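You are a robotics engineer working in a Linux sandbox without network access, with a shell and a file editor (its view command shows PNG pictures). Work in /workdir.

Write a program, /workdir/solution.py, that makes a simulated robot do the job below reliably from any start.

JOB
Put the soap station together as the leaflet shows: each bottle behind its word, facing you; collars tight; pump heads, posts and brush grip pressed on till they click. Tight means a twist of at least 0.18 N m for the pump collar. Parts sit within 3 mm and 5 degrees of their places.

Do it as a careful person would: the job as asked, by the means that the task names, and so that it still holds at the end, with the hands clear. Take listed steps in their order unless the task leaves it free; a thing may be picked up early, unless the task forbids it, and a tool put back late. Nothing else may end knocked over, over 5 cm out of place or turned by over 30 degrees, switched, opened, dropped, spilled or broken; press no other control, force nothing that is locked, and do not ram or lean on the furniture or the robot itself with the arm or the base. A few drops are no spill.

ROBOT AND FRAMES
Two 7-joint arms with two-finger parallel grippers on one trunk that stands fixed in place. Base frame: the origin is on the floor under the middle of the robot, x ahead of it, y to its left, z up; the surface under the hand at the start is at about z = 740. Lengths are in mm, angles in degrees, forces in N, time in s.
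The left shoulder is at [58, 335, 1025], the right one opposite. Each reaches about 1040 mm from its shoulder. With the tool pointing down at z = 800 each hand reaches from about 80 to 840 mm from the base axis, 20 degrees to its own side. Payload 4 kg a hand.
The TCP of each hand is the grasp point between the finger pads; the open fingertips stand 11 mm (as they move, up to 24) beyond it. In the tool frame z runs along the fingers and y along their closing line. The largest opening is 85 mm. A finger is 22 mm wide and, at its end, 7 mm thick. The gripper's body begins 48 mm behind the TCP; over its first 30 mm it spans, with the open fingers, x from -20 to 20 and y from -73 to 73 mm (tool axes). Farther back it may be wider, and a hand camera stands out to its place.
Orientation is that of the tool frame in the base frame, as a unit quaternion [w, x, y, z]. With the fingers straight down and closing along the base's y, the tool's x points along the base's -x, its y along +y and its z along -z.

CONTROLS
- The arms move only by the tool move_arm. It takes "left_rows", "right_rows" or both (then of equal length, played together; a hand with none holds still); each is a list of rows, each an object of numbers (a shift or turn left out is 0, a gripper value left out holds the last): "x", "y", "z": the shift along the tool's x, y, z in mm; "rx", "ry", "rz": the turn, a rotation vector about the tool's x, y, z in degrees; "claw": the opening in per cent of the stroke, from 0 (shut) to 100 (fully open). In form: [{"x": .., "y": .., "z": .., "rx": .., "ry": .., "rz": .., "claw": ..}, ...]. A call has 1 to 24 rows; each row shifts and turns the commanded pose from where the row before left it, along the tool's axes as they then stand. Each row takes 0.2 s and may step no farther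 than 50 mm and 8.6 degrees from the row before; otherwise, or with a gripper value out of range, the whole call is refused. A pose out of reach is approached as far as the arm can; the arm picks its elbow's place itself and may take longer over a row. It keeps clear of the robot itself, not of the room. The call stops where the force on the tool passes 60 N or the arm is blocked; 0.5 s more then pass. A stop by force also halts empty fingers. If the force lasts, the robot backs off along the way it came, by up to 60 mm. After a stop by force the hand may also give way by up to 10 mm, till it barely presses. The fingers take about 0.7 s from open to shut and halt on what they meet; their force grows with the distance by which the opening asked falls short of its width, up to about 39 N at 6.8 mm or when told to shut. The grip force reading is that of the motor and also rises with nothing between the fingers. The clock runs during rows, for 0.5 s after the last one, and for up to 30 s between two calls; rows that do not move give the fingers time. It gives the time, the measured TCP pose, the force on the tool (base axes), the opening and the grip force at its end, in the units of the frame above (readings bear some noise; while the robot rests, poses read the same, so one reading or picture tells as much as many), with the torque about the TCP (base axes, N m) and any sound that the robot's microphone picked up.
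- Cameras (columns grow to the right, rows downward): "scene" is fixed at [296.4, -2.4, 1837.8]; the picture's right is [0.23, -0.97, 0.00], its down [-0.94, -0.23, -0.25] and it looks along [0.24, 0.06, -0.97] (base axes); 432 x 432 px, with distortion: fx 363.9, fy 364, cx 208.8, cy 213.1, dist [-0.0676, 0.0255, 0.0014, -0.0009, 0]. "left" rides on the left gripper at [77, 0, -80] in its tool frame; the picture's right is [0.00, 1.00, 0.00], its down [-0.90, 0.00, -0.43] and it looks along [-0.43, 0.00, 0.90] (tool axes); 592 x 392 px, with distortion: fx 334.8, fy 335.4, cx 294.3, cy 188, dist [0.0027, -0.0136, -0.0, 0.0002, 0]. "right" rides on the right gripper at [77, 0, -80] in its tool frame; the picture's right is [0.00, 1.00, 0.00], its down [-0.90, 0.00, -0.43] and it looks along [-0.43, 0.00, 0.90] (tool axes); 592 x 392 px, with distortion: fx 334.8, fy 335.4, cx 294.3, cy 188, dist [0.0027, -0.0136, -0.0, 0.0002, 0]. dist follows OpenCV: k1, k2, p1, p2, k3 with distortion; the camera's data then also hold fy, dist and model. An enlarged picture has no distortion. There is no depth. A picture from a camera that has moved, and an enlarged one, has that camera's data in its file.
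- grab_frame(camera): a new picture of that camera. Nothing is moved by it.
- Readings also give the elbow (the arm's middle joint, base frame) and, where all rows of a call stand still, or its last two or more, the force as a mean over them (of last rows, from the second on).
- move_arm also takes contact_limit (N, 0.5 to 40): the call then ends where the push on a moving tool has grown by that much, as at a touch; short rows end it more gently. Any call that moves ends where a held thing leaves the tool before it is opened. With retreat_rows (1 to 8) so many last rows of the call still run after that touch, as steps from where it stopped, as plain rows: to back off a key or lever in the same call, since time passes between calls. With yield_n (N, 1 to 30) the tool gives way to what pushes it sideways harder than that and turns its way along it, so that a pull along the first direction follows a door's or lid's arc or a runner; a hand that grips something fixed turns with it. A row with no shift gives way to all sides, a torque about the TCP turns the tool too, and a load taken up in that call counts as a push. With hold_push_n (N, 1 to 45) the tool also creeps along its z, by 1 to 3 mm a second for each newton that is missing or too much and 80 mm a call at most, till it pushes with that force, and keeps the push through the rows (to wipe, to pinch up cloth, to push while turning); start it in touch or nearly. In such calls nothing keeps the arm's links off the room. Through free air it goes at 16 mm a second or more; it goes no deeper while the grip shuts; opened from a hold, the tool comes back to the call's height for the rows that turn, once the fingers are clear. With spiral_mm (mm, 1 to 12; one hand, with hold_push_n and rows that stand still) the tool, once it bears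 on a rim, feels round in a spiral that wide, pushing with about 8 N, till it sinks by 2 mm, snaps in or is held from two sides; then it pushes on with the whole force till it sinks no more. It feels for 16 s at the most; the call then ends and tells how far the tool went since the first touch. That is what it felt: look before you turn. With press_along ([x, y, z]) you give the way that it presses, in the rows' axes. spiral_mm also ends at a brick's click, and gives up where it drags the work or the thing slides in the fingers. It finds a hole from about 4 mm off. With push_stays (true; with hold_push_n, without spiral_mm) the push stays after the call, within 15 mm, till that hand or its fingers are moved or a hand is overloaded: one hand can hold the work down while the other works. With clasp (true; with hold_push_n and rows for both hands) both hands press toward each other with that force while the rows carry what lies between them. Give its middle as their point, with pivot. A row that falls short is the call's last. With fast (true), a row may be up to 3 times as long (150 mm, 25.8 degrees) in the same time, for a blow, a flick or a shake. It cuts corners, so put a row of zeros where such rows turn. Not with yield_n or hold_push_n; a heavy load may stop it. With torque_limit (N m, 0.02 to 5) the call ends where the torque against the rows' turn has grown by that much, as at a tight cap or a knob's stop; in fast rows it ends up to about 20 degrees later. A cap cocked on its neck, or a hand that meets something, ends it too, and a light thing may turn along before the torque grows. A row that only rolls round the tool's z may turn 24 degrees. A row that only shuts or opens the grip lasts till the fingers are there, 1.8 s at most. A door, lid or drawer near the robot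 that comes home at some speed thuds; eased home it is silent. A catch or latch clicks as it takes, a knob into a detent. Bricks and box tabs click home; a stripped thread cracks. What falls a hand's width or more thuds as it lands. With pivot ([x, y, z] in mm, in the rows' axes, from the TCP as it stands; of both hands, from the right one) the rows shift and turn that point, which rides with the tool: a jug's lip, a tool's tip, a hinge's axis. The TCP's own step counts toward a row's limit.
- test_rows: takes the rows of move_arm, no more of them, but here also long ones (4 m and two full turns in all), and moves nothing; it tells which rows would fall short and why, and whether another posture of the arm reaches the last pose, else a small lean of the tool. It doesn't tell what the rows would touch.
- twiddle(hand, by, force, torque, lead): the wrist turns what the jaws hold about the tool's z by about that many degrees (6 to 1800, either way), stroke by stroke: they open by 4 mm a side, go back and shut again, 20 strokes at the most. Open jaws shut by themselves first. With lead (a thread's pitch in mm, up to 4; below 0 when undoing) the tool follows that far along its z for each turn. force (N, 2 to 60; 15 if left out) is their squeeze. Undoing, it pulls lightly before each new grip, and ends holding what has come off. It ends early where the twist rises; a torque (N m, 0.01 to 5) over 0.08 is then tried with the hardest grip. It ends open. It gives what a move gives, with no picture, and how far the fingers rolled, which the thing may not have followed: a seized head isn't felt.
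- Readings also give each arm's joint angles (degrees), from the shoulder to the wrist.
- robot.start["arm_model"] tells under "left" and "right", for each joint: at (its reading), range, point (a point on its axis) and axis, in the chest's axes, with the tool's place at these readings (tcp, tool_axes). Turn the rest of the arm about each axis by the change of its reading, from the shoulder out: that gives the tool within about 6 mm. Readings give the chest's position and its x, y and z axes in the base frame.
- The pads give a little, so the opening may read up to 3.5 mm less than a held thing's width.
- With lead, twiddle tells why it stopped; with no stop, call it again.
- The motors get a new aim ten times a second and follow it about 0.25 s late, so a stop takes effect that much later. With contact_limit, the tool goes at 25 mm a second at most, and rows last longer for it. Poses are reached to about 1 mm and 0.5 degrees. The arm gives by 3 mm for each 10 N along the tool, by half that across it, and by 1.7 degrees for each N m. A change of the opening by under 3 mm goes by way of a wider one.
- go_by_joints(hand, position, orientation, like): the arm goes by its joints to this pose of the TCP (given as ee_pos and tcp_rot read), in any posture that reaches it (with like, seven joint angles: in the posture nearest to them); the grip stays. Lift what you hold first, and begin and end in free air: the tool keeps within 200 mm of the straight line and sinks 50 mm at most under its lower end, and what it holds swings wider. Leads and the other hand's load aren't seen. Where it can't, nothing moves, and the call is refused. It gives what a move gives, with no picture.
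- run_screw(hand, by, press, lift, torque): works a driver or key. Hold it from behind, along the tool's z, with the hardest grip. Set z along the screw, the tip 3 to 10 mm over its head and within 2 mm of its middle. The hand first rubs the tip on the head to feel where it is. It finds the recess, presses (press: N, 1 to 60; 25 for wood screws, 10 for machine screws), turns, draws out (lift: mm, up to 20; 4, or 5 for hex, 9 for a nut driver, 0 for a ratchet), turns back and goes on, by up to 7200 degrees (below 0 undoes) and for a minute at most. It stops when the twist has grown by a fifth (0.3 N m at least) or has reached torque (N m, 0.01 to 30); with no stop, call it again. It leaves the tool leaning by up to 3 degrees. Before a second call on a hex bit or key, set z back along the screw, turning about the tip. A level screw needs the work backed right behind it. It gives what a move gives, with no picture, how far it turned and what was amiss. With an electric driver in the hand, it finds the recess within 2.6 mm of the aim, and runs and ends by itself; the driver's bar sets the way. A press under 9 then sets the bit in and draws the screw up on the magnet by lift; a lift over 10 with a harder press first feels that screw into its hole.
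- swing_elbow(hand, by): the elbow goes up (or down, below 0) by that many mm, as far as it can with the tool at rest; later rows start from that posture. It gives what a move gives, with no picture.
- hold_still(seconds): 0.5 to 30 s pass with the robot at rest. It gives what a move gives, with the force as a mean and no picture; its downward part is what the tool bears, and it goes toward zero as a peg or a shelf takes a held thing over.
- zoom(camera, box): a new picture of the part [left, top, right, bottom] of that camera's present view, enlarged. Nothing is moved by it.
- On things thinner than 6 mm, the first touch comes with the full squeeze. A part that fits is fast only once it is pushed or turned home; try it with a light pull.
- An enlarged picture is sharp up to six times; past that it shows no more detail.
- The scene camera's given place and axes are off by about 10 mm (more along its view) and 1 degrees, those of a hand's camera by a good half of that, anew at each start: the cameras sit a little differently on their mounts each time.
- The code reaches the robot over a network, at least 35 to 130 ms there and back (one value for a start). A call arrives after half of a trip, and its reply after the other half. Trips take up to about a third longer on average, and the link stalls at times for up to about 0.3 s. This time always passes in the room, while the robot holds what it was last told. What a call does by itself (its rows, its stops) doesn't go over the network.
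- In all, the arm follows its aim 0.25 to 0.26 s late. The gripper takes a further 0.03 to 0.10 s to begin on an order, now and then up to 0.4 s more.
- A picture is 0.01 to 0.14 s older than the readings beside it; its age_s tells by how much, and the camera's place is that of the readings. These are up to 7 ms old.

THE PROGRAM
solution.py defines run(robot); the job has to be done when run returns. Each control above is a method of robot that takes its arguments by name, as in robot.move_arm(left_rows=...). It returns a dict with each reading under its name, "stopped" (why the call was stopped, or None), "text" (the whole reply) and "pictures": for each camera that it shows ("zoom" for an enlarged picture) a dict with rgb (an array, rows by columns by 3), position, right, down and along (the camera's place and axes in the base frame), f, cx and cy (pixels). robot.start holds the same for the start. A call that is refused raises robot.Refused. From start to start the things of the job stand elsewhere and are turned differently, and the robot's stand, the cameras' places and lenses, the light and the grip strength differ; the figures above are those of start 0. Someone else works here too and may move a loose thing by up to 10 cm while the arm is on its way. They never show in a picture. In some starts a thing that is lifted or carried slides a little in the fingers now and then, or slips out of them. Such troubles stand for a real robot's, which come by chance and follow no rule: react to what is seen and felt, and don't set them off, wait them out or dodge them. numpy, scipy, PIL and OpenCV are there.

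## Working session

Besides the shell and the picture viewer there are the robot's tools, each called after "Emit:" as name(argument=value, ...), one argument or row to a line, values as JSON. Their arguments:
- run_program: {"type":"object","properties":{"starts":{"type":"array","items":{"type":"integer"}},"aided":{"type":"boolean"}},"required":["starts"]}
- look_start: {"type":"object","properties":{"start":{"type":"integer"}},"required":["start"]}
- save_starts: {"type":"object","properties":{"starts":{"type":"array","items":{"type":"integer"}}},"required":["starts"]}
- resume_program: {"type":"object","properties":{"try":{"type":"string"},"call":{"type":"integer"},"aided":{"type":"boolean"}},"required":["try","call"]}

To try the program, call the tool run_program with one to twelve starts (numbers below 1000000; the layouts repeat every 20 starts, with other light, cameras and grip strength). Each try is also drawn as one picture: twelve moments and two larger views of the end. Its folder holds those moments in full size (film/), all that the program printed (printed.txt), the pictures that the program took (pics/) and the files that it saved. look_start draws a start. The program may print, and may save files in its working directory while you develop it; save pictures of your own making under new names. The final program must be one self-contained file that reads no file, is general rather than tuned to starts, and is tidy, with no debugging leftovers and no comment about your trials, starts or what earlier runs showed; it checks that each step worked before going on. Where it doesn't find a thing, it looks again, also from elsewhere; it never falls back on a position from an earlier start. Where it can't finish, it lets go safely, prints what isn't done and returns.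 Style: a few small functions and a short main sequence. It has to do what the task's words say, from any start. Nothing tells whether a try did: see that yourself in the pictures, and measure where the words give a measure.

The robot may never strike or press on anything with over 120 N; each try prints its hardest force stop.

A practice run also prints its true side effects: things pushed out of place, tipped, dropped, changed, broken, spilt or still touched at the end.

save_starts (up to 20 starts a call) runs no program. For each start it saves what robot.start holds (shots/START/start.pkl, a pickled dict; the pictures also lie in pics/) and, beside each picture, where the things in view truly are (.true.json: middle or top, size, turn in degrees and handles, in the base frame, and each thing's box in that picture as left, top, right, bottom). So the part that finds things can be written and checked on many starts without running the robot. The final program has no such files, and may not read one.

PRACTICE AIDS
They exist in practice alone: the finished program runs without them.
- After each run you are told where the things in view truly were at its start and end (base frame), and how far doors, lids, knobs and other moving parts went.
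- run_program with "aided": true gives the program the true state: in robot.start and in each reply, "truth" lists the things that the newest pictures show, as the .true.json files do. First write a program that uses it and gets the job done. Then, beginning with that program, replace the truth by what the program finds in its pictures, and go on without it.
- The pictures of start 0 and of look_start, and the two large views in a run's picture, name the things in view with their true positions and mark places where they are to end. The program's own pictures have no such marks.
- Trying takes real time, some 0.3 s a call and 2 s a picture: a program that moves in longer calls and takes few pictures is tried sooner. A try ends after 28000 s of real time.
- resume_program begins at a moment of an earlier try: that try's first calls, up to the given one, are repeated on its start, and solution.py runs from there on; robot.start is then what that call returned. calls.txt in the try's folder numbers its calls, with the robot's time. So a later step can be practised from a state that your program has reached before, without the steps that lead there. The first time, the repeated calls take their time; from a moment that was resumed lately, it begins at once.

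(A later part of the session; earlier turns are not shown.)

```bash
cd /workdir && cat src/h_job.py
```

```text
# ---------------------------------------------------------------- handling

def refit(bench, thing, view):
    """Correct a resting thing's place from a close view."""
    seen, turns = Thing(thing.kind, thing.T), bool(thing.kind.period) or not thing.upright
    share = fit(seen, [view], bench.things(thing), 10, (4, 4, 0, 0, 0, 3 * turns))
    log_fit("refit", seen, share)
    if share < 0.4:
        raise Lost(thing)
    if share >= 0.4:
        bench.shift(thing, seen.T)


def take(bench, carry):
    """Look at the thing from close by, and shut the fingers on it."""
    arm, thing = carry.arm, carry.thing
    bench.use(arm)
    bench.travel(arm, hover(thing.T @ carry.hold, thing), opening=carry.width + SPARE_TAKING)
    refit(bench, thing, arm.look())
    grasp = thing.T @ carry.hold
    if not arm.settle(raised(hover(grasp, thing), -6)) or arm.move(grasp, 8, contact_limit=6)["stopped"]:
        arm.move(hover(grasp, thing), 15)
        raise Lost(thing)
    arm.grip(0)
    if abs(arm.opening - carry.width) > 3.5:
        release(arm, thing)
        raise Lost(thing)
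    miss = step_of(inv(arm.T) @ grasp)[:3] * (1, 0, 1)
    arm.load, arm.width, arm.held, arm.origin = thing, carry.width, pose(miss) @ inv(carry.hold), thing.T
    arm.sight = arm.look()


def release(arm, thing):
    arm.load = None
    arm.grip(arm.opening + SPARE_LEAVING + 0.5)
    arm.move(hover(arm.aim, thing), 20)


def seen_in_hand(view, kind, guess, reach=3, freedom=(0.5,) * 6):
    """How well the view shows a thing near a guessed pose in the tool frame, and the pose there that fits."""
    seen = Thing(kind, view.tool @ guess)
    share = fit(seen, [view], (), reach, freedom, frame=view.tool)
    return np.nan_to_num(share), inv(view.tool) @ seen.T


def allow_for_slide(arm, view):
    """Note the load's new pose in the fingers, if the view clearly shows it elsewhere than the earlier one did."""
    kind, down, freedom = arm.load.kind, -arm.T[2, :3], (2, 0.5, 2, 0.5, 2, 1.5)
    before = seen_in_hand(arm.sight, kind, arm.held, 5, freedom)[1]
    then, now = (seen_in_hand(each, kind, before)[0] for each in (arm.sight, view))
    log_fit("hand", Thing(kind, view.tool @ before), now)
    log("   held", float(then), float(now))
    if now > then - 0.15:
        return
    slides = [pose(depth * down + (side, 0, 0)) for depth in range(0, 28, 4) for side in (-5, 0, 5)]
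    slides += [pose(2 * down, pitch=pitch) for pitch in (-10, -5, 5, 10)]
    share, after = max((seen_in_hand(view, kind, slide @ before, 8, freedom) for slide in slides),
                       key=lambda way: way[0] - abs(step_of(way[1] @ inv(before))) @ np.repeat((0.004, 0.01), 3))
    gain, loss = share - now, then - seen_in_hand(arm.sight, kind, after)[0]
    log("   slide", step_of(after @ inv(before)), float(gain), float(loss))
    if gain > 0.15 and loss > 0.1 and norm(after[:3, 3] - before[:3, 3]) > 2.2:
        log("SLID")
        arm.held, arm.sight = after @ inv(before) @ arm.held, view


def bring(bench, arm, goal):
    """Carry the load to just above the goal, and return the view from there."""
    bench.travel(arm, raised(goal, arm.load.kind.entry + 24) @ inv(arm.held))
    view = arm.look()
    allow_for_slide(arm, view)
    return view


def feel_in(arm, goal, click=False):
    """Let the load down into its place; tell if it went in, or clicked if it has to.

    Where it bears on a rim, it is lifted a little and tried at the likeliest spot not yet ruled out.
    """
    spots = np.add.outer(np.arange(-20, 21), 1j * np.arange(-20, 21)).ravel() / 4
    odds, aim, heights, clicks = np.exp(-abs(spots) ** 2 / 8), goal, [], arm.clicks
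    entry, force, pace = arm.load.kind.entry, 3.5, 2
    if not arm.settle(raised(goal, entry + 22) @ inv(arm.held)):
        return False
    for attempt in range(16):
        arm.move(raised(aim, -3 - force / 2) @ inv(arm.held), pace, contact_limit=force)
        check_hold(arm)
        x, y, high = arm.load.T[:3, 3] - goal[:3, 3]
        log("   touch", attempt, np.array([x, y, high]))
        stuck = high > min(heights, default=np.inf) - 1.5
        heights.append(high)
        inside = high < max(entry - 1.5, heights[0] - 2)
        if arm.clicks > clicks if click else -4 < high < (5.5 if stuck else 3):
            return True
        if high < -4:
            return False
        if stuck:
            odds *= 1 - 0.9 * np.exp(-abs(spots - complex(x, y)) ** 2 / 1.2)
            aim = pose((spots[odds.argmax()].real, spots[odds.argmax()].imag, 0)) @ goal
            arm.move(raised(aim, high + 2) @ inv(arm.held), 15)
        elif inside:
            odds *= np.exp(-abs(spots - complex(x, y)) ** 2 / 8)
        force, pace = (min(22, 14 + attempt if inside else 5 + 1.5 * attempt), 2) if click else (7 if inside else 4, 1)
    return inside and not click


def set_down(bench, arm, goal):
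    thing = arm.load
    bring(bench, arm, goal)
    feel_in(arm, goal)
    thing.T = goal
    release(arm, thing)


def put_aside(bench, carry):
    if not carry:
        raise Unfinished("I find no way to take a part and put it down anew")
    take(bench, carry)
    set_down(bench, carry.arm, carry.goal)
    find_again(bench, carry.thing)


def seat_pose(bench, seat):
    """The pose of a seat, and the thing that bears it: the base, or the part at the foot of the same stack."""
    goal = bench.base.T @ pose(seat)
    for part in bench.mounted:
        if norm(part.T[:2, 3] - goal[:2, 3]) < 8:
            goal[:2, 3] = part.T[:2, 3]
            return goal, part
    return goal, bench.base


def sits(bench, arm, thing, goal):
    """Tell if the thing shows at the goal, from where the hand is or else from two more sides, and note its yaw."""
    views = [arm.look()]
    for winds in ((), (80, 230)):
        views += bench.views_of(arm, goal[:3, 3], winds, 280)
        guesses = [Thing(thing.kind, goal @ pose(yaw=yaw)) for yaw in ((0, -7, 7, -14, 14) if thing.kind is HEAD else (0,))]
        shares = np.nan_to_num([fit(seen, views, bench.things(thing), 8, (2, 2, 2, 2, 2, 3)) for seen in guesses])
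        off = step_of(inv(goal) @ guesses[shares.argmax()].T)
        log_fit("seated", guesses[shares.argmax()], shares.max())
        log("   off its seat", off, shares * 100)
        if shares.max() > 0.4 and norm(off[:3]) < 4 and norm(off[3:5]) < 5:
            thing.T = goal @ pose(yaw=off[5])
            return True
    return False


def put_on(bench, carry, seat):
    """Bring the part to its seat, press it home and see that it stays there."""
    arm, thing = carry.arm, carry.thing
    goal, bearer = seat_pose(bench, seat)
    take(bench, carry)
    view = bring(bench, arm, carry.goal)
    try:
        refit(bench, bearer, view)
    except Lost:
        raise Lost(bench.base) from None
    goal = seat_pose(bench, seat)[0] @ inv(goal) @ carry.goal
    if not feel_in(arm, goal, thing.kind.click):
        raise Lost(thing)
    release(arm, thing)
    thing.T = goal
    if not sits(bench, arm, thing, goal) and not thing.kind.click:
        raise Lost(thing)


# ---------------------------------------------------------------- the steps

def persist(bench, step, *details):
    """Repeat a step till it tells that it is done, and look for whatever goes missing meanwhile."""
    for _ in range(12):
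        try:
            put_back(bench)
            while bench.missing:
                find_again(bench, bench.missing.pop())
            if step(bench, *details):
                return
        except Lost as lost:
            log("LOST", kind_name(lost.thing.kind))
            bench.missing.add(bench.base if lost.thing in bench.mounted else lost.thing)
    raise Unfinished("it didn't work in several tries")


def put_back(bench):
    """Return whatever a hand holds to where it was taken."""
    for arm in bench.arms:
        if arm.load:
            set_down(bench, arm, arm.origin)


def clear(bench, ground, *but):
    """Put a part aside that stands on this ground; tell if none is left."""
    for thing in bench.loose:
        if thing not in but and not thing.kind.holder and clearance(thing.skin, ground).min() < 8:
            put_aside(bench, plan_aside(bench, thing, thing.T, keep_off=ground))
            return False
    return True


def shift_to(bench, thing, goal, lift, within):
    """Move and turn a thing where it stands, lifting it barely or not at all; tell if it is at the goal."""
    if abs(step_of(inv(goal) @ thing.T)).max() < within:
        return True
    carry = plan(bench, [thing], [goal], lifted=False)
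    if not carry:
        raise Unfinished("I can't reach a part to turn it")
    take(bench, carry)
    arm = carry.arm
    for T in (thing.T, goal):
        stopped = arm.move(raised(T, lift) @ inv(arm.held), 20)["stopped"]
        check_hold(arm)
        if stopped:
            break
    arm.move(raised(arm.aim, -lift), 8)
    release(arm, thing)
    thing.T = pose((*thing.T[:2, 3], goal[2, 3]), yaw_of(thing.T))
    refit(bench, thing, arm.look())
    return False


def face_base(bench):
    """Have the words on the base face the robot."""
    if abs(wrap(yaw_of(bench.base.T) + 90)) > 12:
        poses, ground = plan_turn(bench)
        persist(bench, clear, ground)
        for goal in poses:
            persist(bench, shift_to, bench.base, goal, 6, 4)


def mount(bench, kind, seat):
    """Put a part of this kind on its seat. One that no hand can bring in one go is put down anew, or given room."""
    parts = [thing for thing in bench.loose if thing.kind is kind]
    goals = alike(kind, seat_pose(bench, seat)[0])
    carry = plan(bench, [thing for thing in parts if thing.upright or kind.holder], goals)
    if carry:
        put_on(bench, carry, seat)
        bench.loose.remove(carry.thing)
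        bench.mounted.append(carry.thing)
        return True
    carry = plan_aside(bench, parts[0], pose((430, goals[0][1, 3] / 2, TABLE)), onward=goals)
    if carry or clear(bench, [Thing(Shape(disc(kind.span + 40, 0, 99)), pose((*parts[0].skin.mean(0)[:2], TABLE)))], parts[0]):
        put_aside(bench, carry)
    return False


def tighten(bench, collar):
    """Screw the collar down with an upright hand; tell if the twist rose to that of a tight collar."""
    carry = plan(bench, [collar], [collar.T], steepest=0, lifted=False)
    if not carry:
        raise Unfinished("I can't reach the collar to turn it")
    take(bench, carry)
    arm = carry.arm
    arm.move(raised(arm.aim, -4), 2, contact_limit=3)
    arm.load = None
    reply = arm.note(arm.robot.twiddle(hand=arm.side, by=1080, lead=3, torque=0.3))
    collar.T = raised(collar.T, -5)
    arm.move(hover(arm.T, collar), 20)
    return "torque asked for" in reply["text"]


def point_spout(bench, head):
    return shift_to(bench, head, pose(head.T[:3, 3], yaw_of(bench.base.T)), 0, 2.5)


def assemble(bench, todo):
    """Take the leaflet's steps in their order, striking each off the list when it is done."""
    survey(bench)
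    face_base(bench)
    while todo:
        name, kind, seat = todo[0]
        log("STEP", name)
        persist(bench, mount, kind, seat)
        if kind is COLLAR:
            persist(bench, tighten, bench.mounted[-1])
        if kind is HEAD:
            persist(bench, point_spout, bench.mounted[-1])
        todo.pop(0)


def run(robot):
    bench, todo = Bench(robot), list(STEPS)
    try:
        assemble(bench, todo)
    except (Unfinished, robot.Refused) as trouble:
        print(f"Not done: {', '.join(name for name, _, _ in todo)} ({trouble}).")
    try:
        put_back(bench)
        for arm in bench.arms:
            bench.park(arm)
    except (Unfinished, Lost, robot.Refused):
        print("The hands could not be brought clear.")
```

```bash
cd /workdir && cat src/a_shapes.py src/b_parts.py
```

```text
"""Put the soap station together with two arms and their hand cameras.

Every thing is a small solid model. The models are matched to the pictures to find the things,
and the same models give the clearance for choosing grasps. Lengths are mm, angles degrees.
"""
import functools
import itertools

import cv2
import numpy as np
from numpy.linalg import inv, norm
from scipy.spatial.transform import Rotation

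TABLE = 740.0


class Unfinished(Exception):
    """A step can't be done."""


# ---------------------------------------------------------------- poses

def pose(at=(0, 0, 0), yaw=0.0, pitch=0.0):
    cy, sy, cp, sp = (f(np.radians(a)) for a in (yaw, pitch) for f in (np.cos, np.sin))
    return np.array([[cy * cp, -sy, cy * sp, at[0]], [sy * cp, cy, sy * sp, at[1]],
                     [-sp, 0, cp, at[2]], [0, 0, 0, 1]])


def nudge(step):
    """The pose of a shift and a rotation vector, six numbers."""
    T = pose(step[:3])
    T[:3, :3] = Rotation.from_rotvec(step[3:], degrees=True).as_matrix()
    return T


def step_of(T):
    return np.r_[T[:3, 3], Rotation.from_matrix(T[:3, :3]).as_rotvec(degrees=True)]


def apply(T, points):
    return np.asarray(points, float) @ T[:3, :3].T + T[:3, 3]


def raised(T, height):
    return pose((0, 0, height)) @ T


def yaw_of(T):
    return np.degrees(np.arctan2(-T[0, 1], T[1, 1]))


def lean_of(T):
    """The angle between the pose's z axis and the upward vertical."""
    return np.degrees(np.arccos(T[2, 2].clip(-1, 1)))


def wrap(angle):
    return (angle + 180) % 360 - 180


# ---------------------------------------------------------------- shapes

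def box(x0, x1, y0, y1, z0, z1, corner=0.0, fillet=0.0):
    return (x0 + x1) / 2, (y0 + y1) / 2, (x1 - x0) / 2, (y1 - y0) / 2, z0, z1, corner, fillet, 1


def disc(radius, z0, z1, x=0.0, y=0.0, fillet=0.0):
    return x, y, radius, radius, z0, z1, radius, fillet, 1


def cut(solid):
    """The solid as a hollow, open at the top."""
    return *solid[:-1], -1


def bore(solid):
    """The solid as a hollow, open at the foot."""
    return *solid[:-1], -2


def outline(x, y, a, b, corner, spacing):
    """Points round a rounded rectangle, with their outward normals."""
    points, normals = [], []
    for quarter, (along, across) in enumerate([(b, a), (a, b)] * 2):
        count = int(np.ceil(2 * (along - corner) / spacing))
        side = np.c_[np.full(count, across), (along - corner) * ((2 * np.arange(count) + 1) / count - 1)]
        arc = max(5, int(1.6 * corner / spacing)) if corner > 2 else 1
        angles = (np.arange(arc) + 0.5) * np.pi / 2 / arc
        fan = np.c_[np.cos(angles), np.sin(angles)]
        turn = pose(yaw=90 * quarter)[:2, :2].T
        points.append(np.r_[side, [across - corner, along - corner] + corner * fan] @ turn + (x, y))
        normals.append(np.r_[np.tile([1, 0], (count, 1)), fan] @ turn)
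    return np.concatenate(points), np.concatenate(normals)


def hoops(solid):
    """Rings of points round the solid, from its foot to its top."""
    ring = outline(*solid[:4], solid[6], 14)[0]
    heights = np.linspace(solid[4], solid[5], int((solid[5] - solid[4]) / 20) + 2)
    return np.array([np.c_[ring, np.full(len(ring), z)] for z in heights])


def rounded(a, b, radius):
    """Signed distance from a rounded corner, given those from its two faces."""
    a, b = a + radius, b + radius
    return np.hypot(np.maximum(a, 0), np.maximum(b, 0)) + np.minimum(np.maximum(a, b), 0) - radius


class Shape:
    """Upright rounded boxes, added and cut in their order. The origin is the middle of the foot."""

    def __init__(self, *solids):
        self.solids = np.array(solids, float)
        self.spacing = 2 + self.solids[:, 2:4].max() / 50
        self.outlines = [outline(*s[:4], s[6], self.spacing) for s in self.solids]
        self.hoops = [hoops(solid) for solid in self.solids if solid[8] > 0]
        self.skin = np.concatenate([stack.reshape(-1, 3) for stack in self.hoops])
        self.radius = norm(self.skin[:, :2], axis=1).max()
        self.height = self.skin[:, 2].max()
        self.middle = (self.skin.min(0) + self.skin.max(0)) / 2
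        self.span = norm(self.skin - self.middle, axis=1).max()

    def distance(self, points):
        """Signed distance of the points from the surface."""
        x, y, a, b, z0, z1, corner, fillet, sign = self.solids.T[:, :, None]
        flat = rounded(abs(points[:, 0] - x) - a, abs(points[:, 1] - y) - b, corner)
        below, above = z0 - points[:, 2] - 1e3 * (sign == -2), points[:, 2] - z1 - 1e3 * (sign == -1)
        whole = rounded(flat, np.maximum(below, above), fillet)
        total = np.inf
        for each, added in zip(whole, sign[:, 0] > 0):
            total = np.minimum(total, each) if added else np.maximum(total, -each)
        return total

    def edges(self, eye):
        """Rims and contours as they may show from eye: points and their directions."""
        points, directions = [], []
        for solid, (ring, normal) in zip(self.solids, self.outlines):
            z0, z1, _, fillet = solid[4:8]
            facing = ((eye[:2] - ring) * normal).sum(1)
            for z, up in ((z1, 1), (z0, -1)):
                slope = np.arctan(-up * facing / (eye[2] - z))
                keep = slope > -0.1 if fillet > 1.5 else np.ones(len(ring), bool)
                slope = np.where(slope > 0, slope, np.pi / 4 * (fillet <= 1.5))
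                rim = np.c_[ring - fillet * (1 - np.cos(slope))[:, None] * normal,
                            z - up * fillet * (1 - np.sin(slope))]
                points.append(rim[keep])
                directions.append(np.c_[-normal[:, 1], normal[:, 0], 0 * slope][keep])
            heights = np.arange(z0 + fillet + 2, z1 - fillet - 1, self.spacing)
            for spot in self.contour(solid, eye):
                points.append(np.c_[np.tile(spot, (len(heights), 1)), heights])
                directions.append(np.tile([0, 0, 1], (len(heights), 1)))
        return np.concatenate(points), np.concatenate(directions)

    @staticmethod
    def contour(solid, eye):
        """The two spots of a solid's outline that rays from eye just touch."""
        middle, corner = solid[:2], solid[6]
        hubs = middle + (solid[2:4] - corner) * [[1, 1], [1, -1], [-1, -1], [-1, 1]]
        rays = (hubs - eye[:2]) @ [1, 1j]
        if (abs(eye[:2] - middle) < solid[2:4] + 1).all():
            return []
        spots = []
        for side in (1, -1):
            touch = rays * np.exp(1j * side * np.arcsin(corner / abs(rays)))
            k = np.argmax(side * np.angle(touch / rays.mean()))
            out = 1j * side * touch[k] / abs(touch[k])
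            spots.append(hubs[k] + corner * np.array([out.real, out.imag]))
        return spots


def fingertip(opening):
    """How far the fingertips stand beyond the TCP."""
    return 24 - 57 * (1 - np.cos(np.arcsin(opening / 114 - 0.087)))


def fingers(opening):
    """Both fingers with their links, as solids in the tool frame."""
    tip, half = fingertip(opening), opening / 2
    parts = [(11, half, half + 8, tip - 38, tip), (11, half + 5, half + 15, tip - 38, tip - 12),
             (13, half + 3, half + 21, tip - 46, tip - 36), (14, half + 3, half + 32, tip - 60, tip - 44),
             (19, 18 + half / 4, 42 + half * 0.75, tip - 70, tip - 58), (19, 18 + half / 4, 53 + half / 2, -75, tip - 70)]
    return [box(-x, x, *sorted((side * y0, side * y1)), z0, z1) for x, y0, y1, z0, z1 in parts for side in (1, -1)]


@functools.lru_cache(None)
def hand(opening):
    """The whole hand with camera and wrist, in the tool frame."""
    return Shape(*fingers(opening), box(-20, 20, -25, 25, -78, -48), box(-30, 30, -70, 70, -100, -75),
                 disc(45, -330, -90), box(52, 102, -23, 23, -110, -68))


# ---------------------------------------------------------------- the parts

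class Kind(Shape):
    """A shape with its colour, the turn after which it looks the same, and how it is held and seated.

    grips: places to hold it; spare_grips: more of them for when it has fallen; holder: height of its foot in its holder;
    rests: the ways (lean, spin) it may be put on the table, the best first; propped: other ways in which it may lie;
    entry: how far above its seat it first meets its place; click: it has to be pressed till it clicks;
    worded: one face bears a word.
    """

    def __init__(self, *solids, colour, grips, spare_grips=(), period=0, holder=0, rests=((0, 0),), propped=(),
                 entry=0, click=False, worded=False):
        super().__init__(*solids)
        self.colour, self.period, self.grips, self.spare_grips, self.holder = colour, period, grips, spare_grips, holder
        self.rests, self.propped, self.entry, self.click, self.worded = rests, propped, entry, click, worded

    def resting(self, lean=0, spin=0, level=0):
        """Its pose on a level above the table, spun about its axis and then tipped over by lean."""
        T = pose(pitch=lean) @ pose((0, 0, -self.height / 2), spin)
        return raised(T, TABLE + level - apply(T, self.skin)[:, 2].min())


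def places(width, heights, yaws=range(0, 360, 20), at=(0, 0), roll=0):
    """Places to hold a thing: the width there, and the pose that the fingertips reach, with y along their closing line."""
    return [(width, nudge((*at, height, roll, 0, 0)) @ pose(yaw=yaw)) for height in heights for yaw in yaws]


def bottle(colour):
    return Kind(box(-26, 26, -26, 26, 0, 94, corner=4, fillet=4), disc(12.5, 94, 110), cut(disc(9.5, 90, 110)),
                colour=colour, period=90, grips=places(52, [66], ALONG + ACROSS), spare_grips=places(52, [35, 5], ALONG + ACROSS),
                rests=[STANDING, LYING], propped=[(90, 20), (90, -20)], entry=22, worded=True)


ALONG, ACROSS = (0, 180), (90, 270)
STANDING, LYING, UPSIDE_DOWN = (0, 0), (90, 0), (180, 0)
BASE = Kind(box(-152, 152, -65, 65, 0, 34), cut(box(-147.5, 20.2, -60.2, 34.2, 12, 34)),
            cut(box(24.8, 79.3, -40.2, 14.2, 12, 34)), cut(box(91, 145.5, -40.2, 14.2, 12, 34)),
            disc(29.3, 12, 21, -105.2, -13), cut(disc(26, 12, 21, -105.2, -13)),
            disc(4, 34, 48, -138.1, 52), disc(4, 34, 48, 1.9, 52),
            colour="grey", period=360, grips=places(5, [14], ACROSS, (22.5, -4)))
GRATE = Kind(box(-34, 34, -45, 45, 0, 6), *(cut(box(-28, 28, y - 2.8, y + 2.8, 0, 6)) for y in np.arange(-2.5, 3) * 13.7),
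             box(-12, 12, -6, 6, 6, 28), colour="teal", period=180, grips=places(24, [9], ACROSS), entry=22)
DIVIDER = Kind(box(-3, 3, -46, 46, 0, 62), colour="teal", period=180, holder=12, grips=places(6, [30], ACROSS),
               spare_grips=places(62, [31], ALONG, (0, 13), 90) + places(62, [31], ALONG, (0, -13), -90),
               rests=[(90, 90), LYING], entry=22)
BRUSH = Kind(disc(24.5, 0, 18, fillet=1), disc(25, 18, 34, fillet=2), disc(5, 34, 43.5, fillet=1), colour="brown",
             grips=places(50, [15]), rests=[STANDING, LYING, (153, 0)], entry=9)
GRIP = Kind(disc(13, 0, 12), disc(18, 12, 32, fillet=5.7), colour="brown",
            grips=places(36, [4]), rests=[STANDING, LYING, UPSIDE_DOWN], entry=11, click=True)
WHITE, TEAL = bottle("white"), bottle("teal")
INSERT = Kind(disc(2.7, 0, 62), disc(8, 62, 86), disc(12.5, 86, 88), disc(7, 88, 102), disc(4.5, 102, 120), colour="steel",
              holder=10, grips=places(14, [91]), spare_grips=places(16, [58]) + places(5.4, [35]),
              rests=[(83.4, 0)], propped=[(68, 0), (102, 0)], entry=86)
COLLAR = Kind(disc(16.5, 0, 18, fillet=1), bore(disc(14, 0, 14.5)), cut(disc(7.7, 14.5, 18)), colour="steel",
              grips=places(34, [2.5]), rests=[STANDING, LYING, UPSIDE_DOWN], entry=42)
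HEAD = Kind(disc(12.5, 0, 19, fillet=2), box(-3, 3, -40, -11, 11, 17, corner=3, fillet=3), bore(disc(5, 0, 12)),
            colour="black", period=360, grips=places(25, [2.5], [*range(70, 111, 10), *range(250, 291, 10)]),
            spare_grips=places(52, [2.5], (15, 165, 195, 345), (0, -14)),
            rests=[STANDING, (90, 15), (90, 165), (90, -70), UPSIDE_DOWN], entry=12, click=True)
POST = Kind(disc(7.5, 0, 105), disc(4, 105, 118), colour="steel", holder=12, grips=places(15, [75]),
            spare_grips=places(15, [45, 10]), rests=[LYING], propped=[(72, 0), (105, 0)], entry=13, click=True)
RAIL = Kind(box(-83, 83, -9, 9, 0, 12, corner=2, fillet=1), cut(disc(4.5, 0, 12, -70)), cut(disc(4.5, 0, 12, 70)),
            colour="teal", period=180, grips=places(18, [2.5], ALONG), entry=13)

FOOTPRINT, TURNING_CIRCLE = Shape(BASE.solids[0]), Shape(disc(166, 0, 34))
HOLDER = Shape(box(-68, 68, -40, 40, 0, 8), box(-58, 58, -28, 28, 8, 96))
BOARD = Shape(box(-54, 117, -50, 50, 0, 12), box(-40, 40, -14, 14, 12, 26), box(74, 99, -46, 46, 12, 26))
LEAFLET = Shape(box(-2, 60, -215, 215, 0, 300))

# The leaflet's steps in their order: name, kind, and its seat in the frame of the base.
STEPS = [("sponge grate", GRATE, (-16.15, -13, 12)), ("sponge divider", DIVIDER, (-60, -13, 12)),
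         ("brush head", BRUSH, (-105.2, -13, 12)), ("brush grip", GRIP, (-105.2, -13, 46)),
         ("HANDS bottle", WHITE, (52.1, -13, 12)), ("DISHES bottle", TEAL, (118.2, -13, 12)),
         ("DISHES insert", INSERT, (118.2, -13, 36)), ("HANDS insert", INSERT, (52.1, -13, 36)),
         ("DISHES collar", COLLAR, (118.2, -13, 114)), ("HANDS collar", COLLAR, (52.1, -13, 114)),
         ("DISHES pump head", HEAD, (118.2, -13, 144)), ("HANDS pump head", HEAD, (52.1, -13, 144)),
         ("left post", POST, (-138.1, 52, 34)), ("right post", POST, (1.9, 52, 34)),
         ("cloth rail", RAIL, (-68.1, 52, 139))]


class Thing:
    def __init__(self, kind, T):
        self.kind, self.T = kind, T

    @property
    def skin(self):
        return apply(self.T, self.kind.skin)

    @property
    def upright(self):
        return lean_of(self.T) < 30

    def distance(self, points):
        return self.kind.distance(apply(inv(self.T), points))

    def gap(self, others, most=30.0):
        """The room between this thing and the nearest of the others."""
        skin = self.skin
        for other in nearby(skin, others, most):
            most = min(most, other.distance(skin).min(), self.distance(other.skin).min())
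        return most


def nearby(points, things, within):
    low, high = points.min(0, initial=1e4), points.max(0, initial=-1e4)
    for thing in things:
        middle = apply(thing.T, thing.kind.middle)
        if norm(middle - middle.clip(low, high)) < thing.kind.span + within:
            yield thing


def clearance(points, things, most=30.0):
    """Distance of each point from the nearest of the things."""
    return np.min([np.full(len(points), most), *(thing.distance(points) for thing in nearby(points, things, most))], axis=0)


class Terrain:
    """A map of how high a point has to be to pass safely over the things, and over the floor between them."""

    def __init__(self, things, floor):
        heights = np.full((600, 600), floor + 18, np.float32)
        rings = [ring for thing in things for stack in thing.kind.hoops for ring in apply(thing.T, stack)]
        for ring in sorted(rings, key=lambda ring: ring[:, 2].max()):
            cv2.fillConvexPoly(heights, cv2.convexHull(self.cells(ring)), max(floor + 18, ring[:, 2].max() + 24))
        self.heights = cv2.dilate(heights, cv2.getStructuringElement(cv2.MORPH_ELLIPSE, (7, 7))).T
        self.crowding = cv2.blur(np.float32(self.heights > floor + 19), (25, 25))

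    @staticmethod
    def cells(points):
        return np.int32(points[:, :2] / 4 + 300.5)

    def skim(self, poses, body, slope):
        """A cost that grows with length, height and crowding, and the poses at the lowest heights at which the body passes."""
        bodies, centres = [apply(T, body) for T in poses], np.array(poses)[:, :3, 3]
        lifts = np.array([(self.heights[tuple(self.cells(points).T)] - points[:, 2]).max() for points in bodies])
        lifts[[0, -1]] = lifts[[0, -1]].clip(0)
        along = np.r_[0, np.cumsum(norm(np.diff(centres[:, :2], axis=0), axis=1))]
        lifts = (centres[:, 2] + lifts - slope * (abs(along[:, None] - along) - 20).clip(0)).max(1) - centres[:, 2]
        risks = 30 + lifts + [points[:, 2].min() - TABLE for points in bodies] + 120 * self.crowding[tuple(self.cells(centres).T)]
        return risks[1:] @ np.diff(along), [raised(T, lift) for T, lift in zip(poses, lifts)]
```

```bash
cd /workdir && cat src/e_arm.py src/f_bench.py
```

```text
# ---------------------------------------------------------------- moving

def poses_between(start, goal, turn, pace, swing):
    """Poses from start to goal, turning by turn about the vertical and easing in and out."""
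    shift = goal[:3, 3] - start[:3, 3]
    lean = step_of(inv(start) @ pose(yaw=-turn) @ goal)[3:]
    count = int(max(norm(shift) / pace, (abs(turn) + norm(lean)) / swing) + 2)
    speed = np.minimum(np.minimum(np.arange(count) + 1, count - np.arange(count)), 2)
    poses = []
    for share in np.cumsum(speed) / speed.sum():
        poses.append(pose(yaw=share * turn) @ start @ nudge(np.r_[0, 0, 0, share * lean]))
        poses[-1][:3, 3] = start[:3, 3] + share * shift
    return poses


def bent(poses, bend):
    """The poses of a straight way on a curve whose middle lies off that way by bend, in parts of its length."""
    gone = norm(np.array(poses)[:, :2, 3] - poses[0][:2, 3], axis=1)
    return [pose((*4 * way * (1 - way / max(gone[-1], 1)) * np.array(bend), 0)) @ T for way, T in zip(gone, poses)]


def thinned(poses, pace):
    """As few of the poses as keep each step within pace and 8 degrees."""
    kept = poses[:1]
    for T, following in zip(poses[1:], poses[2:]):
        step = step_of(inv(kept[-1]) @ following)
        if norm(step[:3]) > pace or norm(step[3:]) > 8:
            kept.append(T)
    return kept + poses[-1:]


def rows_through(poses):
    return [dict(zip(("x", "y", "z", "rx", "ry", "rz"), step_of(inv(a) @ b).tolist())) for a, b in zip(poses, poses[1:])]


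class Arm:
    """One arm with its hand and camera.

    T is the measured pose of the TCP and aim the commanded one. load is the thing in the fingers, width its width there,
    held its pose in the tool frame, sight a view that shows it held so, and origin the pose in which it was taken.
    """

    def __init__(self, robot, side):
        self.robot, self.side, self.sign = robot, side, 1 if side == "left" else -1
        self.shoulder = np.add(robot.start["chest position"], robot.start["arm_model"][side]["point"][1])
        self.camera_error, self.bias, self.mounts, self.mount = np.eye(4), np.zeros(3), [], None
        self.load, self.width, self.held, self.sight, self.origin, self.clicks = None, 0, np.eye(4), None, None, 0
        self.note(robot.start)

    def note(self, reply):
        w, x, y, z = reply[self.side + "_tcp_rot"]
        self.T = self.aim = pose(reply[self.side + "_ee_pos"] + self.bias)
        self.T[:3, :3] = Rotation.from_quat([x, y, z, w]).as_matrix()
        self.clicks += "snap" in reply.get("text", "")
        self.opening, self.joints = reply[self.side + "_grip_width"], reply[self.side + "_joint angles"]
        if self.load:
            self.load.T = self.T @ self.held
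        log_reply(self, reply)
        return reply

    def bearing(self, at):
        return np.degrees(np.arctan2(at[1] - self.shoulder[1], at[0] - self.shoulder[0]))

    def wind(self, T):
        """The tool's yaw counted from the way the arm points; the last joint stands at about 160 less this."""
        return (self.sign * (yaw_of(T) - self.bearing(T[:3, 3])) + 20) % 360 - 20

    def downward(self, at, wind):
        return pose(at, self.bearing(at) + self.sign * wind, 180)

    def strain(self, T):
        """How near the pose is to the ends of the arm's reach and of its last joint."""
        reach, wind = norm(apply(T, (0, 0, -310)) - self.shoulder), self.wind(T)
        if not (280 < reach < 725 and 10 <= wind <= 300):
            return np.inf
        return ((reach - 500) / 225) ** 6 + ((wind - 155) / 145) ** 6

    def vantage(self, target, wind, distance):
        """A pose from which the camera shows the target, leaning no more than the arm's reach asks for."""
        upright = self.downward(target, wind) @ pose((0.34 * distance - 77, 0, 80 - 0.94 * distance))
        hub = pose(target, self.bearing(target))
        poses = {lean: hub @ pose(pitch=lean) @ inv(hub) @ upright for lean in range(-40, 21, 4)}
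        return poses[min(poses, key=lambda lean: min(self.strain(poses[lean]), 9) + (lean / 30) ** 2)]

    def path(self, start, goal, pace=45, swing=8.0):
        """Poses from start to goal on which the load goes straight, turning the way that the last joint allows."""
        wind = self.wind(start)
        if start is self.aim:
            wind += 360 * round((160 - self.joints[6] - wind) / 360)
        turn = self.sign * (self.wind(goal) - wind) + self.bearing(goal[:3, 3]) - self.bearing(start[:3, 3])
        if abs(wrap(turn)) < 10 and norm(goal[:2, 3] - start[:2, 3]) < 30:
            turn = wrap(turn)
        hub = pose(self.held[:3, 3] * (self.load is not None and self.load.kind is BASE))
        return [T @ inv(hub) for T in poses_between(start @ hub, goal @ hub, turn, pace, swing)]

    def can_follow(self, waypoints):
        poses = [self.aim]
        for start, goal in zip([self.aim, *waypoints], waypoints):
            poses += self.path(start, goal, 1e4, 100)[:-1] * int(norm(goal[:2, 3] - start[:2, 3]) > 1) + [goal]
        reply = self.robot.test_rows(**{self.side + "_rows": rows_through(poses)[:24]})
        log("test", self.side, len(poses), reply["text"][:300])
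        return self.side + " hand would fall short" not in reply["text"]

    def play(self, rows, **options):
        for first in range(0, len(rows), 24):
            reply = self.note(self.robot.move_arm(**{self.side + "_rows": rows[first:first + 24]}, **options))
            if reply["stopped"] or "out of reach" in reply["text"]:
                return reply, False
        return reply, True

    def move(self, goal, pace=45, opening=None, **options):
        """Go straight to the goal. The reply tells if something stopped the hand."""
        return self.follow(self.path(self.aim, goal, pace, min(8, pace / 4)), opening, 0.5 if pace <= 15 else 0.1, **options)

    def follow(self, poses, opening=None, trust=0.1, **options):
        """Go through the poses. trust is the share of the miss at the end that is taken to last."""
        rows, goal = rows_through([self.aim, *poses]), poses[-1]
        if opening is not None:
            rows[0]["claw"] = min(100.0, opening / 0.85)
        reply, arrived = self.play(rows, **options)
        log("   move", goal[:3, 3], "err", step_of(inv(goal) @ self.T))
        if arrived:
            self.aim = goal @ nudge(step_of(inv(goal) @ self.T).clip(-2, 2) * trust)
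        return reply

    def settle(self, goal):
        """Go to a goal close by as exactly as the arm can; tell if it is in reach."""
        for _ in range(4):
            self.move(goal, 15)
            if norm(self.T[:2, 3] - goal[:2, 3]) < 0.8:
                break
        return norm(self.T[:3, 3] - goal[:3, 3]) < 5

    def grip(self, opening):
        aim = self.aim
        self.play([{"claw": min(100.0, opening / 0.85)}])
        self.aim = aim

    def unwind(self, goal):
        """Go to the goal by the joints, into the posture with the elbow up and out."""
        like = [-self.sign * self.bearing(goal[:3, 3]) - 30, 25, -45, 90, 20, 75, 160 - self.wind(goal)]
        x, y, z, w = Rotation.from_matrix(goal[:3, :3]).as_quat().tolist()
        self.note(self.robot.go_by_joints(hand=self.side, position=goal[:3, 3].tolist(), orientation=[w, x, y, z],
                                          like=[float(angle) for angle in like]))

    def look(self):
        """A new view. The camera's place, which is told more exactly than the TCP's, corrects the latter."""
        picture = self.robot.grab_frame(camera=self.side)["pictures"][self.side]
        if self.mount is None:
            self.mounts.append(inv(self.T) @ camera_pose(picture))
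        else:
            shift = (camera_pose(picture) @ inv(self.mount))[:3, 3] - self.T[:3, 3]
            self.bias, self.T, self.aim = self.bias + shift, pose(shift) @ self.T, pose(shift) @ self.aim
            if self.load:
                self.load.T = self.T @ self.held
        log_picture(self, picture)
        return View(picture, self)


# ---------------------------------------------------------------- what is where

BOUNDS = (160, -720), (940, 720)
LOOSE = [TEAL, WHITE, GRATE, RAIL, BRUSH, GRIP, COLLAR, COLLAR, HEAD, HEAD, DIVIDER, INSERT, INSERT, POST, POST]


class Bench:
    """The two arms and all that is known to stand on the table; spots are points well within its edges."""

    def __init__(self, robot):
        self.arms = [Arm(robot, "left"), Arm(robot, "right")]
        self.base, self.loose, self.mounted, self.fixed, self.spots = None, [], [], [], []
        self.active, self.missing = None, set()

    def things(self, *but):
        return [thing for thing in [self.base, *self.loose, *self.mounted, *self.fixed] if thing and thing not in but]

    def shift(self, thing, T):
        """Note a thing's new pose; what is mounted on the base goes with it."""
        for part in self.mounted * (thing is self.base):
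            part.T = T @ inv(thing.T) @ part.T
        thing.T = T

    def top(self, *but):
        """The height at which a hand or its load passes over all but the leaflet."""
        return max([TABLE + 130] + [thing.skin[:, 2].max() for thing in self.things(*but) if thing.kind is not LEAFLET]) + 18

    def use(self, arm):
        """Make room for the arm by parking the other one, and undo a posture with the shoulder turned over."""
        if self.active not in (None, arm):
            self.park(self.active)
        self.active = arm
        if arm.joints[1] < -5:
            self.park(arm)
            arm.unwind(arm.T)

    def park(self, arm):
        self.travel(arm, arm.downward((390, arm.sign * 570, 1050), np.clip(arm.wind(arm.T), 60, 250)))

    def route(self, arm, goal):
        """Poses from above the hand to above the goal. A load stays low, and goes round things rather than over."""
        body = np.concatenate([hand(40).skin, *([apply(arm.held, arm.load.kind.skin)] if arm.load else [])])
        if self.missing or not arm.load:
            terrain = Terrain(self.things(arm.load), self.top(arm.load) - 18)
            return terrain.skim([arm.aim, *arm.path(arm.aim, goal)], body, 0.2)[1]
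        terrain, straight = Terrain(self.things(arm.load), TABLE), [arm.aim, *arm.path(arm.aim, goal, 5, 2.5)]
        routes = [terrain.skim(straight, body, 1.8)]
        for bend in itertools.product(np.linspace(-0.6, 0.6, 7), repeat=2):
            cost, poses = terrain.skim(bent(straight, bend), body, 1.8)
            if all(arm.strain(T) < 1 and self.within(T) for T in poses[len(poses) // 4:-len(poses) // 4]):
                routes.append((cost, poses))
        return thinned(min(routes, key=lambda route: route[0])[1], 30)

    def within(self, T):
        """Tell if the pose lies over the part of the table on which the things stand."""
        return self.spots.real.min() < T[0, 3] < self.spots.real.max() and self.spots.imag.min() < T[1, 3] < self.spots.imag.max()

    def travel(self, arm, goal, opening=None):
        """Go up, across and down to the goal."""
        up, *across = self.route(arm, goal)
        for leg in ([up], across, [goal]):
            if abs(step_of(inv(arm.aim) @ leg[-1])).max() > 1:
                reply = arm.follow(leg, opening) if leg is across else arm.move(leg[0], 30 if arm.load else 45, opening)
                check_hold(arm)
                if reply["stopped"]:
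                    raise Unfinished("the arm was stopped on its way: " + reply["stopped"])

    def views_of(self, arm, target, winds, distance=430):
        self.use(arm)
        views = []
        for wind in winds:
            self.travel(arm, arm.vantage(target, wind, distance), opening=85)
            views.append(arm.look())
        return views


class Lost(Exception):
    """A thing is not where it was thought to be."""

    def __init__(self, thing):
        self.thing = thing


def check_hold(arm):
    if arm.load and arm.opening < arm.width * 0.7 - 1:
        thing, arm.load = arm.load, None
        raise Lost(thing)


def find_base(views):
    found = Mosaic(views, *BOUNDS).search(BASE, BASE.resting())
    log("base", [round(f[0], 2) for f in found[:3]])
    return Thing(BASE, found[0][1]) if found and found[0][0] > 0.12 else None


def calibrate(arm, views):
    """Find how the arm's camera sits on its mount, from the base as it shows from all sides."""
    arm.mount = nudge(step_of(np.mean(arm.mounts, axis=0)))
    base = find_base(views)
    shares = [fit(base, views, reach=reach, calibrate=True) for reach in (24, 12, 4)] if base else [0]
    log("calibrate", arm.side, np.array(shares) * 100, step_of(arm.camera_error), step_of(base.T))
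    if not shares[-1] > 0.6:
        raise Unfinished("I can't make out the base")


def take_stock(bench, views):
    """Find the base, the parts, their holders and the leaflet in the views; tell if all were found."""
    mosaic = Mosaic(views, *BOUNDS)
    bare, area = mosaic.table()
    things = []
    for kind in [BASE, *LOOSE]:
        found = mosaic.search(kind, kind.resting(level=kind.holder), area)
        log("found", kind_name(kind), [round(float(f[0]), 2) for f in found[:3]], step_of(found[0][1]) if found else None)
        if not found or found[0][0] < 0.15:
            return False
        things.append(Thing(kind, found[0][1]))
        mosaic.explain(things[-1])
    bench.base, *bench.loose = things
    bench.fixed = [holder(HOLDER, INSERT, things), holder(BOARD, POST, things), leaflet(mosaic, bare, bench.base)]
    bench.spots = free_spots(mosaic, bare, things)
    shares = [fit(thing, views, bench.things(thing), reach=5) for thing in things]
    for thing, share in zip(things, shares):
        log_fit("survey", thing, share)
    return all(share > 0.4 for share in shares)


def holder(shape, kind, things):
    """The holder under the two things of a kind. Its x axis points toward the divider."""
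    divider, *pair = (thing.T[:2, 3] @ (1, 1j) for thing in things if thing.kind in (DIVIDER, kind))
    near, far = sorted(pair, key=lambda at: abs(at - divider))
    return Thing(shape, pose(((near + far).real / 2, (near + far).imag / 2, TABLE), np.angle(near - far, deg=True)))


def leaflet(mosaic, bare, base):
    """The leaflet leans back from the line behind the base beyond which no table shows."""
    spots = mosaic.spots(np.arange(bare.size))
    cells = np.flatnonzero(abs(spots - base.T[:2, 3] @ (1, 1j) - 210) < 140)
    line, yaws = 1j * np.arange(-230, 231, 10), np.arange(-16, 17, 2)
    scores = []
    for turn in np.exp(1j * np.radians(yaws)):
        before, behind = (bare.take(mosaic.offsets((line + side) * turn)[:, None] + cells, mode="clip") for side in (-3, 3))
        scores.append(np.where(abs(line) < 215, 1, -1) @ (before - behind))
    yaw, cell = np.unravel_index(np.argmax(scores), np.shape(scores))
    log("leaflet", spots[cells[cell]], yaws[yaw], float(np.max(scores) / 43))
    return Thing(LEAFLET, pose((spots[cells[cell]].real, spots[cells[cell]].imag, TABLE), yaws[yaw], 25))


def free_spots(mosaic, bare, things):
    """Spots of bare table that lie among the things, and so well within its edges."""
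    among = np.zeros(bare.shape, np.uint8)
    corners = (np.concatenate([thing.skin[:, :2] for thing in things]) - BOUNDS[0]) / mosaic.CELL
    cv2.fillConvexPoly(among, cv2.convexHull(corners.astype(np.int32)), 1)
    spots = mosaic.spots(np.flatnonzero(cv2.erode(among * (bare > 0.3), np.ones((15, 15)))))
    return spots[(spots.real % 10 == 0) & (spots.imag % 10 == 0)]


def read_word(bench, bottle, views):
    """Turn the bottle's frame so that its front is the face with the word."""
    faces = [Thing(bottle.kind, bottle.T @ pose(yaw=yaw)) for yaw in (0, 90, 180, 270)]
    arm = min(bench.arms, key=lambda arm: norm(arm.shoulder - bottle.T[:3, 3]))
    winds = [arm.wind(face.T @ pose(yaw=90)) for face in faces]
    for _ in range(5):
        marks = np.array([lettering(face, views, bench.things(bottle)) for face in faces])
        log("word", kind_name(bottle.kind), marks * 100)
        if (marks > 0.08).sum() == 1 or not winds:
            break
        wind = winds.pop(np.argmin(abs(np.array(winds) - arm.wind(arm.T))))
        views = views + bench.views_of(arm, apply(bottle.T, (0, 0, 60)), [np.clip(wind, 25, 285)], 260)
    bottle.T = faces[np.nan_to_num(marks, nan=0.05).argmax()].T


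def survey(bench):
    """Look at the base and at each half of the table from all sides, and again if something is missing."""
    views = []
    for arm in bench.arms:
        arm.unwind(arm.vantage((560, arm.sign * 260, TABLE), 30, 430))
        views.append(arm.look())
    bench.park(bench.arms[1])
    for wind in (30, 155, 280):
        views += bench.views_of(bench.arms[0], (590, 0, TABLE), [wind], 450)
        base = find_base(views)
        if base:
            break
    else:
        raise Unfinished("I don't see the base")
    for arm in bench.arms:
        views += bench.views_of(arm, apply(pose(base.T[:3, 3]), (-50, arm.sign * 320, 0)), (30, 115, 200, 280))
        views += bench.views_of(arm, base.T[:3, 3], (280, 200, 115, 30), 350)
        calibrate(arm, [view for view in views if view.arm is arm])
    for shift in ((-170, 170), (80, 250), (-100, 450), None):
        if take_stock(bench, views):
            break
        if not shift:
            raise Unfinished("I don't see all the parts")
        for arm in bench.arms:
            views += bench.views_of(arm, apply(pose(base.T[:3, 3]), (shift[0], arm.sign * shift[1], 0)), (70, 240), 380)
    for thing in bench.loose:
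        if thing.kind.worded:
            read_word(bench, thing, views)


def sightings(bench, thing, views, within):
    """The poses near its last place in which the views show the thing, standing or fallen, each with its merit."""
    kind, at = thing.kind, thing.T[:2, 3]
    others = bench.things(thing, *bench.mounted * (thing is bench.base))
    mosaic = Mosaic(views, at - within, at + within)
    for other in others:
        part = other in bench.loose + bench.mounted and (other.kind is not GRATE or kind.colour == GRATE.colour)
        if other.kind is LEAFLET or part and fit(Thing(other.kind, other.T), views, bench.things(thing, other), 3, STILL) > 0.35:
            mosaic.explain(other)
    rests = {(*rest, level) for rest in (STANDING, *kind.rests, *kind.propped) for level in (0, 12, 34)} | {(0, 0, kind.holder)}
    found = [way for rest in rests for way in mosaic.search(kind, kind.resting(*rest))[:2]
             if thing is bench.base or bench.base.distance(apply(way[1], kind.skin)).min() > -5]
    for score, T in [(0.6, thing.T), *sorted(found, key=lambda way: -way[0])[:8]]:
        level, propped, tip = Thing(kind, T), Thing(kind, T), 10 * (lean_of(T) > 30)
        for seen, freedom, doubt in ((level, FLAT, 0), (propped, (20, 20, 10, tip, tip, 10), 0.06)):
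            share = fit(seen, views, others, 8, freedom)
            log_fit(f"again {score:.2f} {doubt}", seen, share)
            if share > 0.5 and share + score / 2 - doubt > 0.7:
                yield share + score / 2 - doubt, seen.T


def find_again(bench, thing):
    """Look for a thing that was moved or dropped, ever farther round where it was last seen."""
    at, views = np.r_[thing.T[:2, 3], TABLE], []
    arm = min(bench.arms, key=lambda arm: norm(arm.shoulder - at))
    for winds, distance, within in (((40, 155, 270), 330, 200), ((220, 90), 450, 400)):
        views += bench.views_of(arm, at, winds, distance)
        found = list(sightings(bench, thing, views, within))
        if found:
            bench.shift(thing, max(found, key=lambda way: way[0])[1])
            if thing.kind.worded and thing.upright:
                read_word(bench, thing, views)
            return
    raise Unfinished("I lost sight of a part")
```

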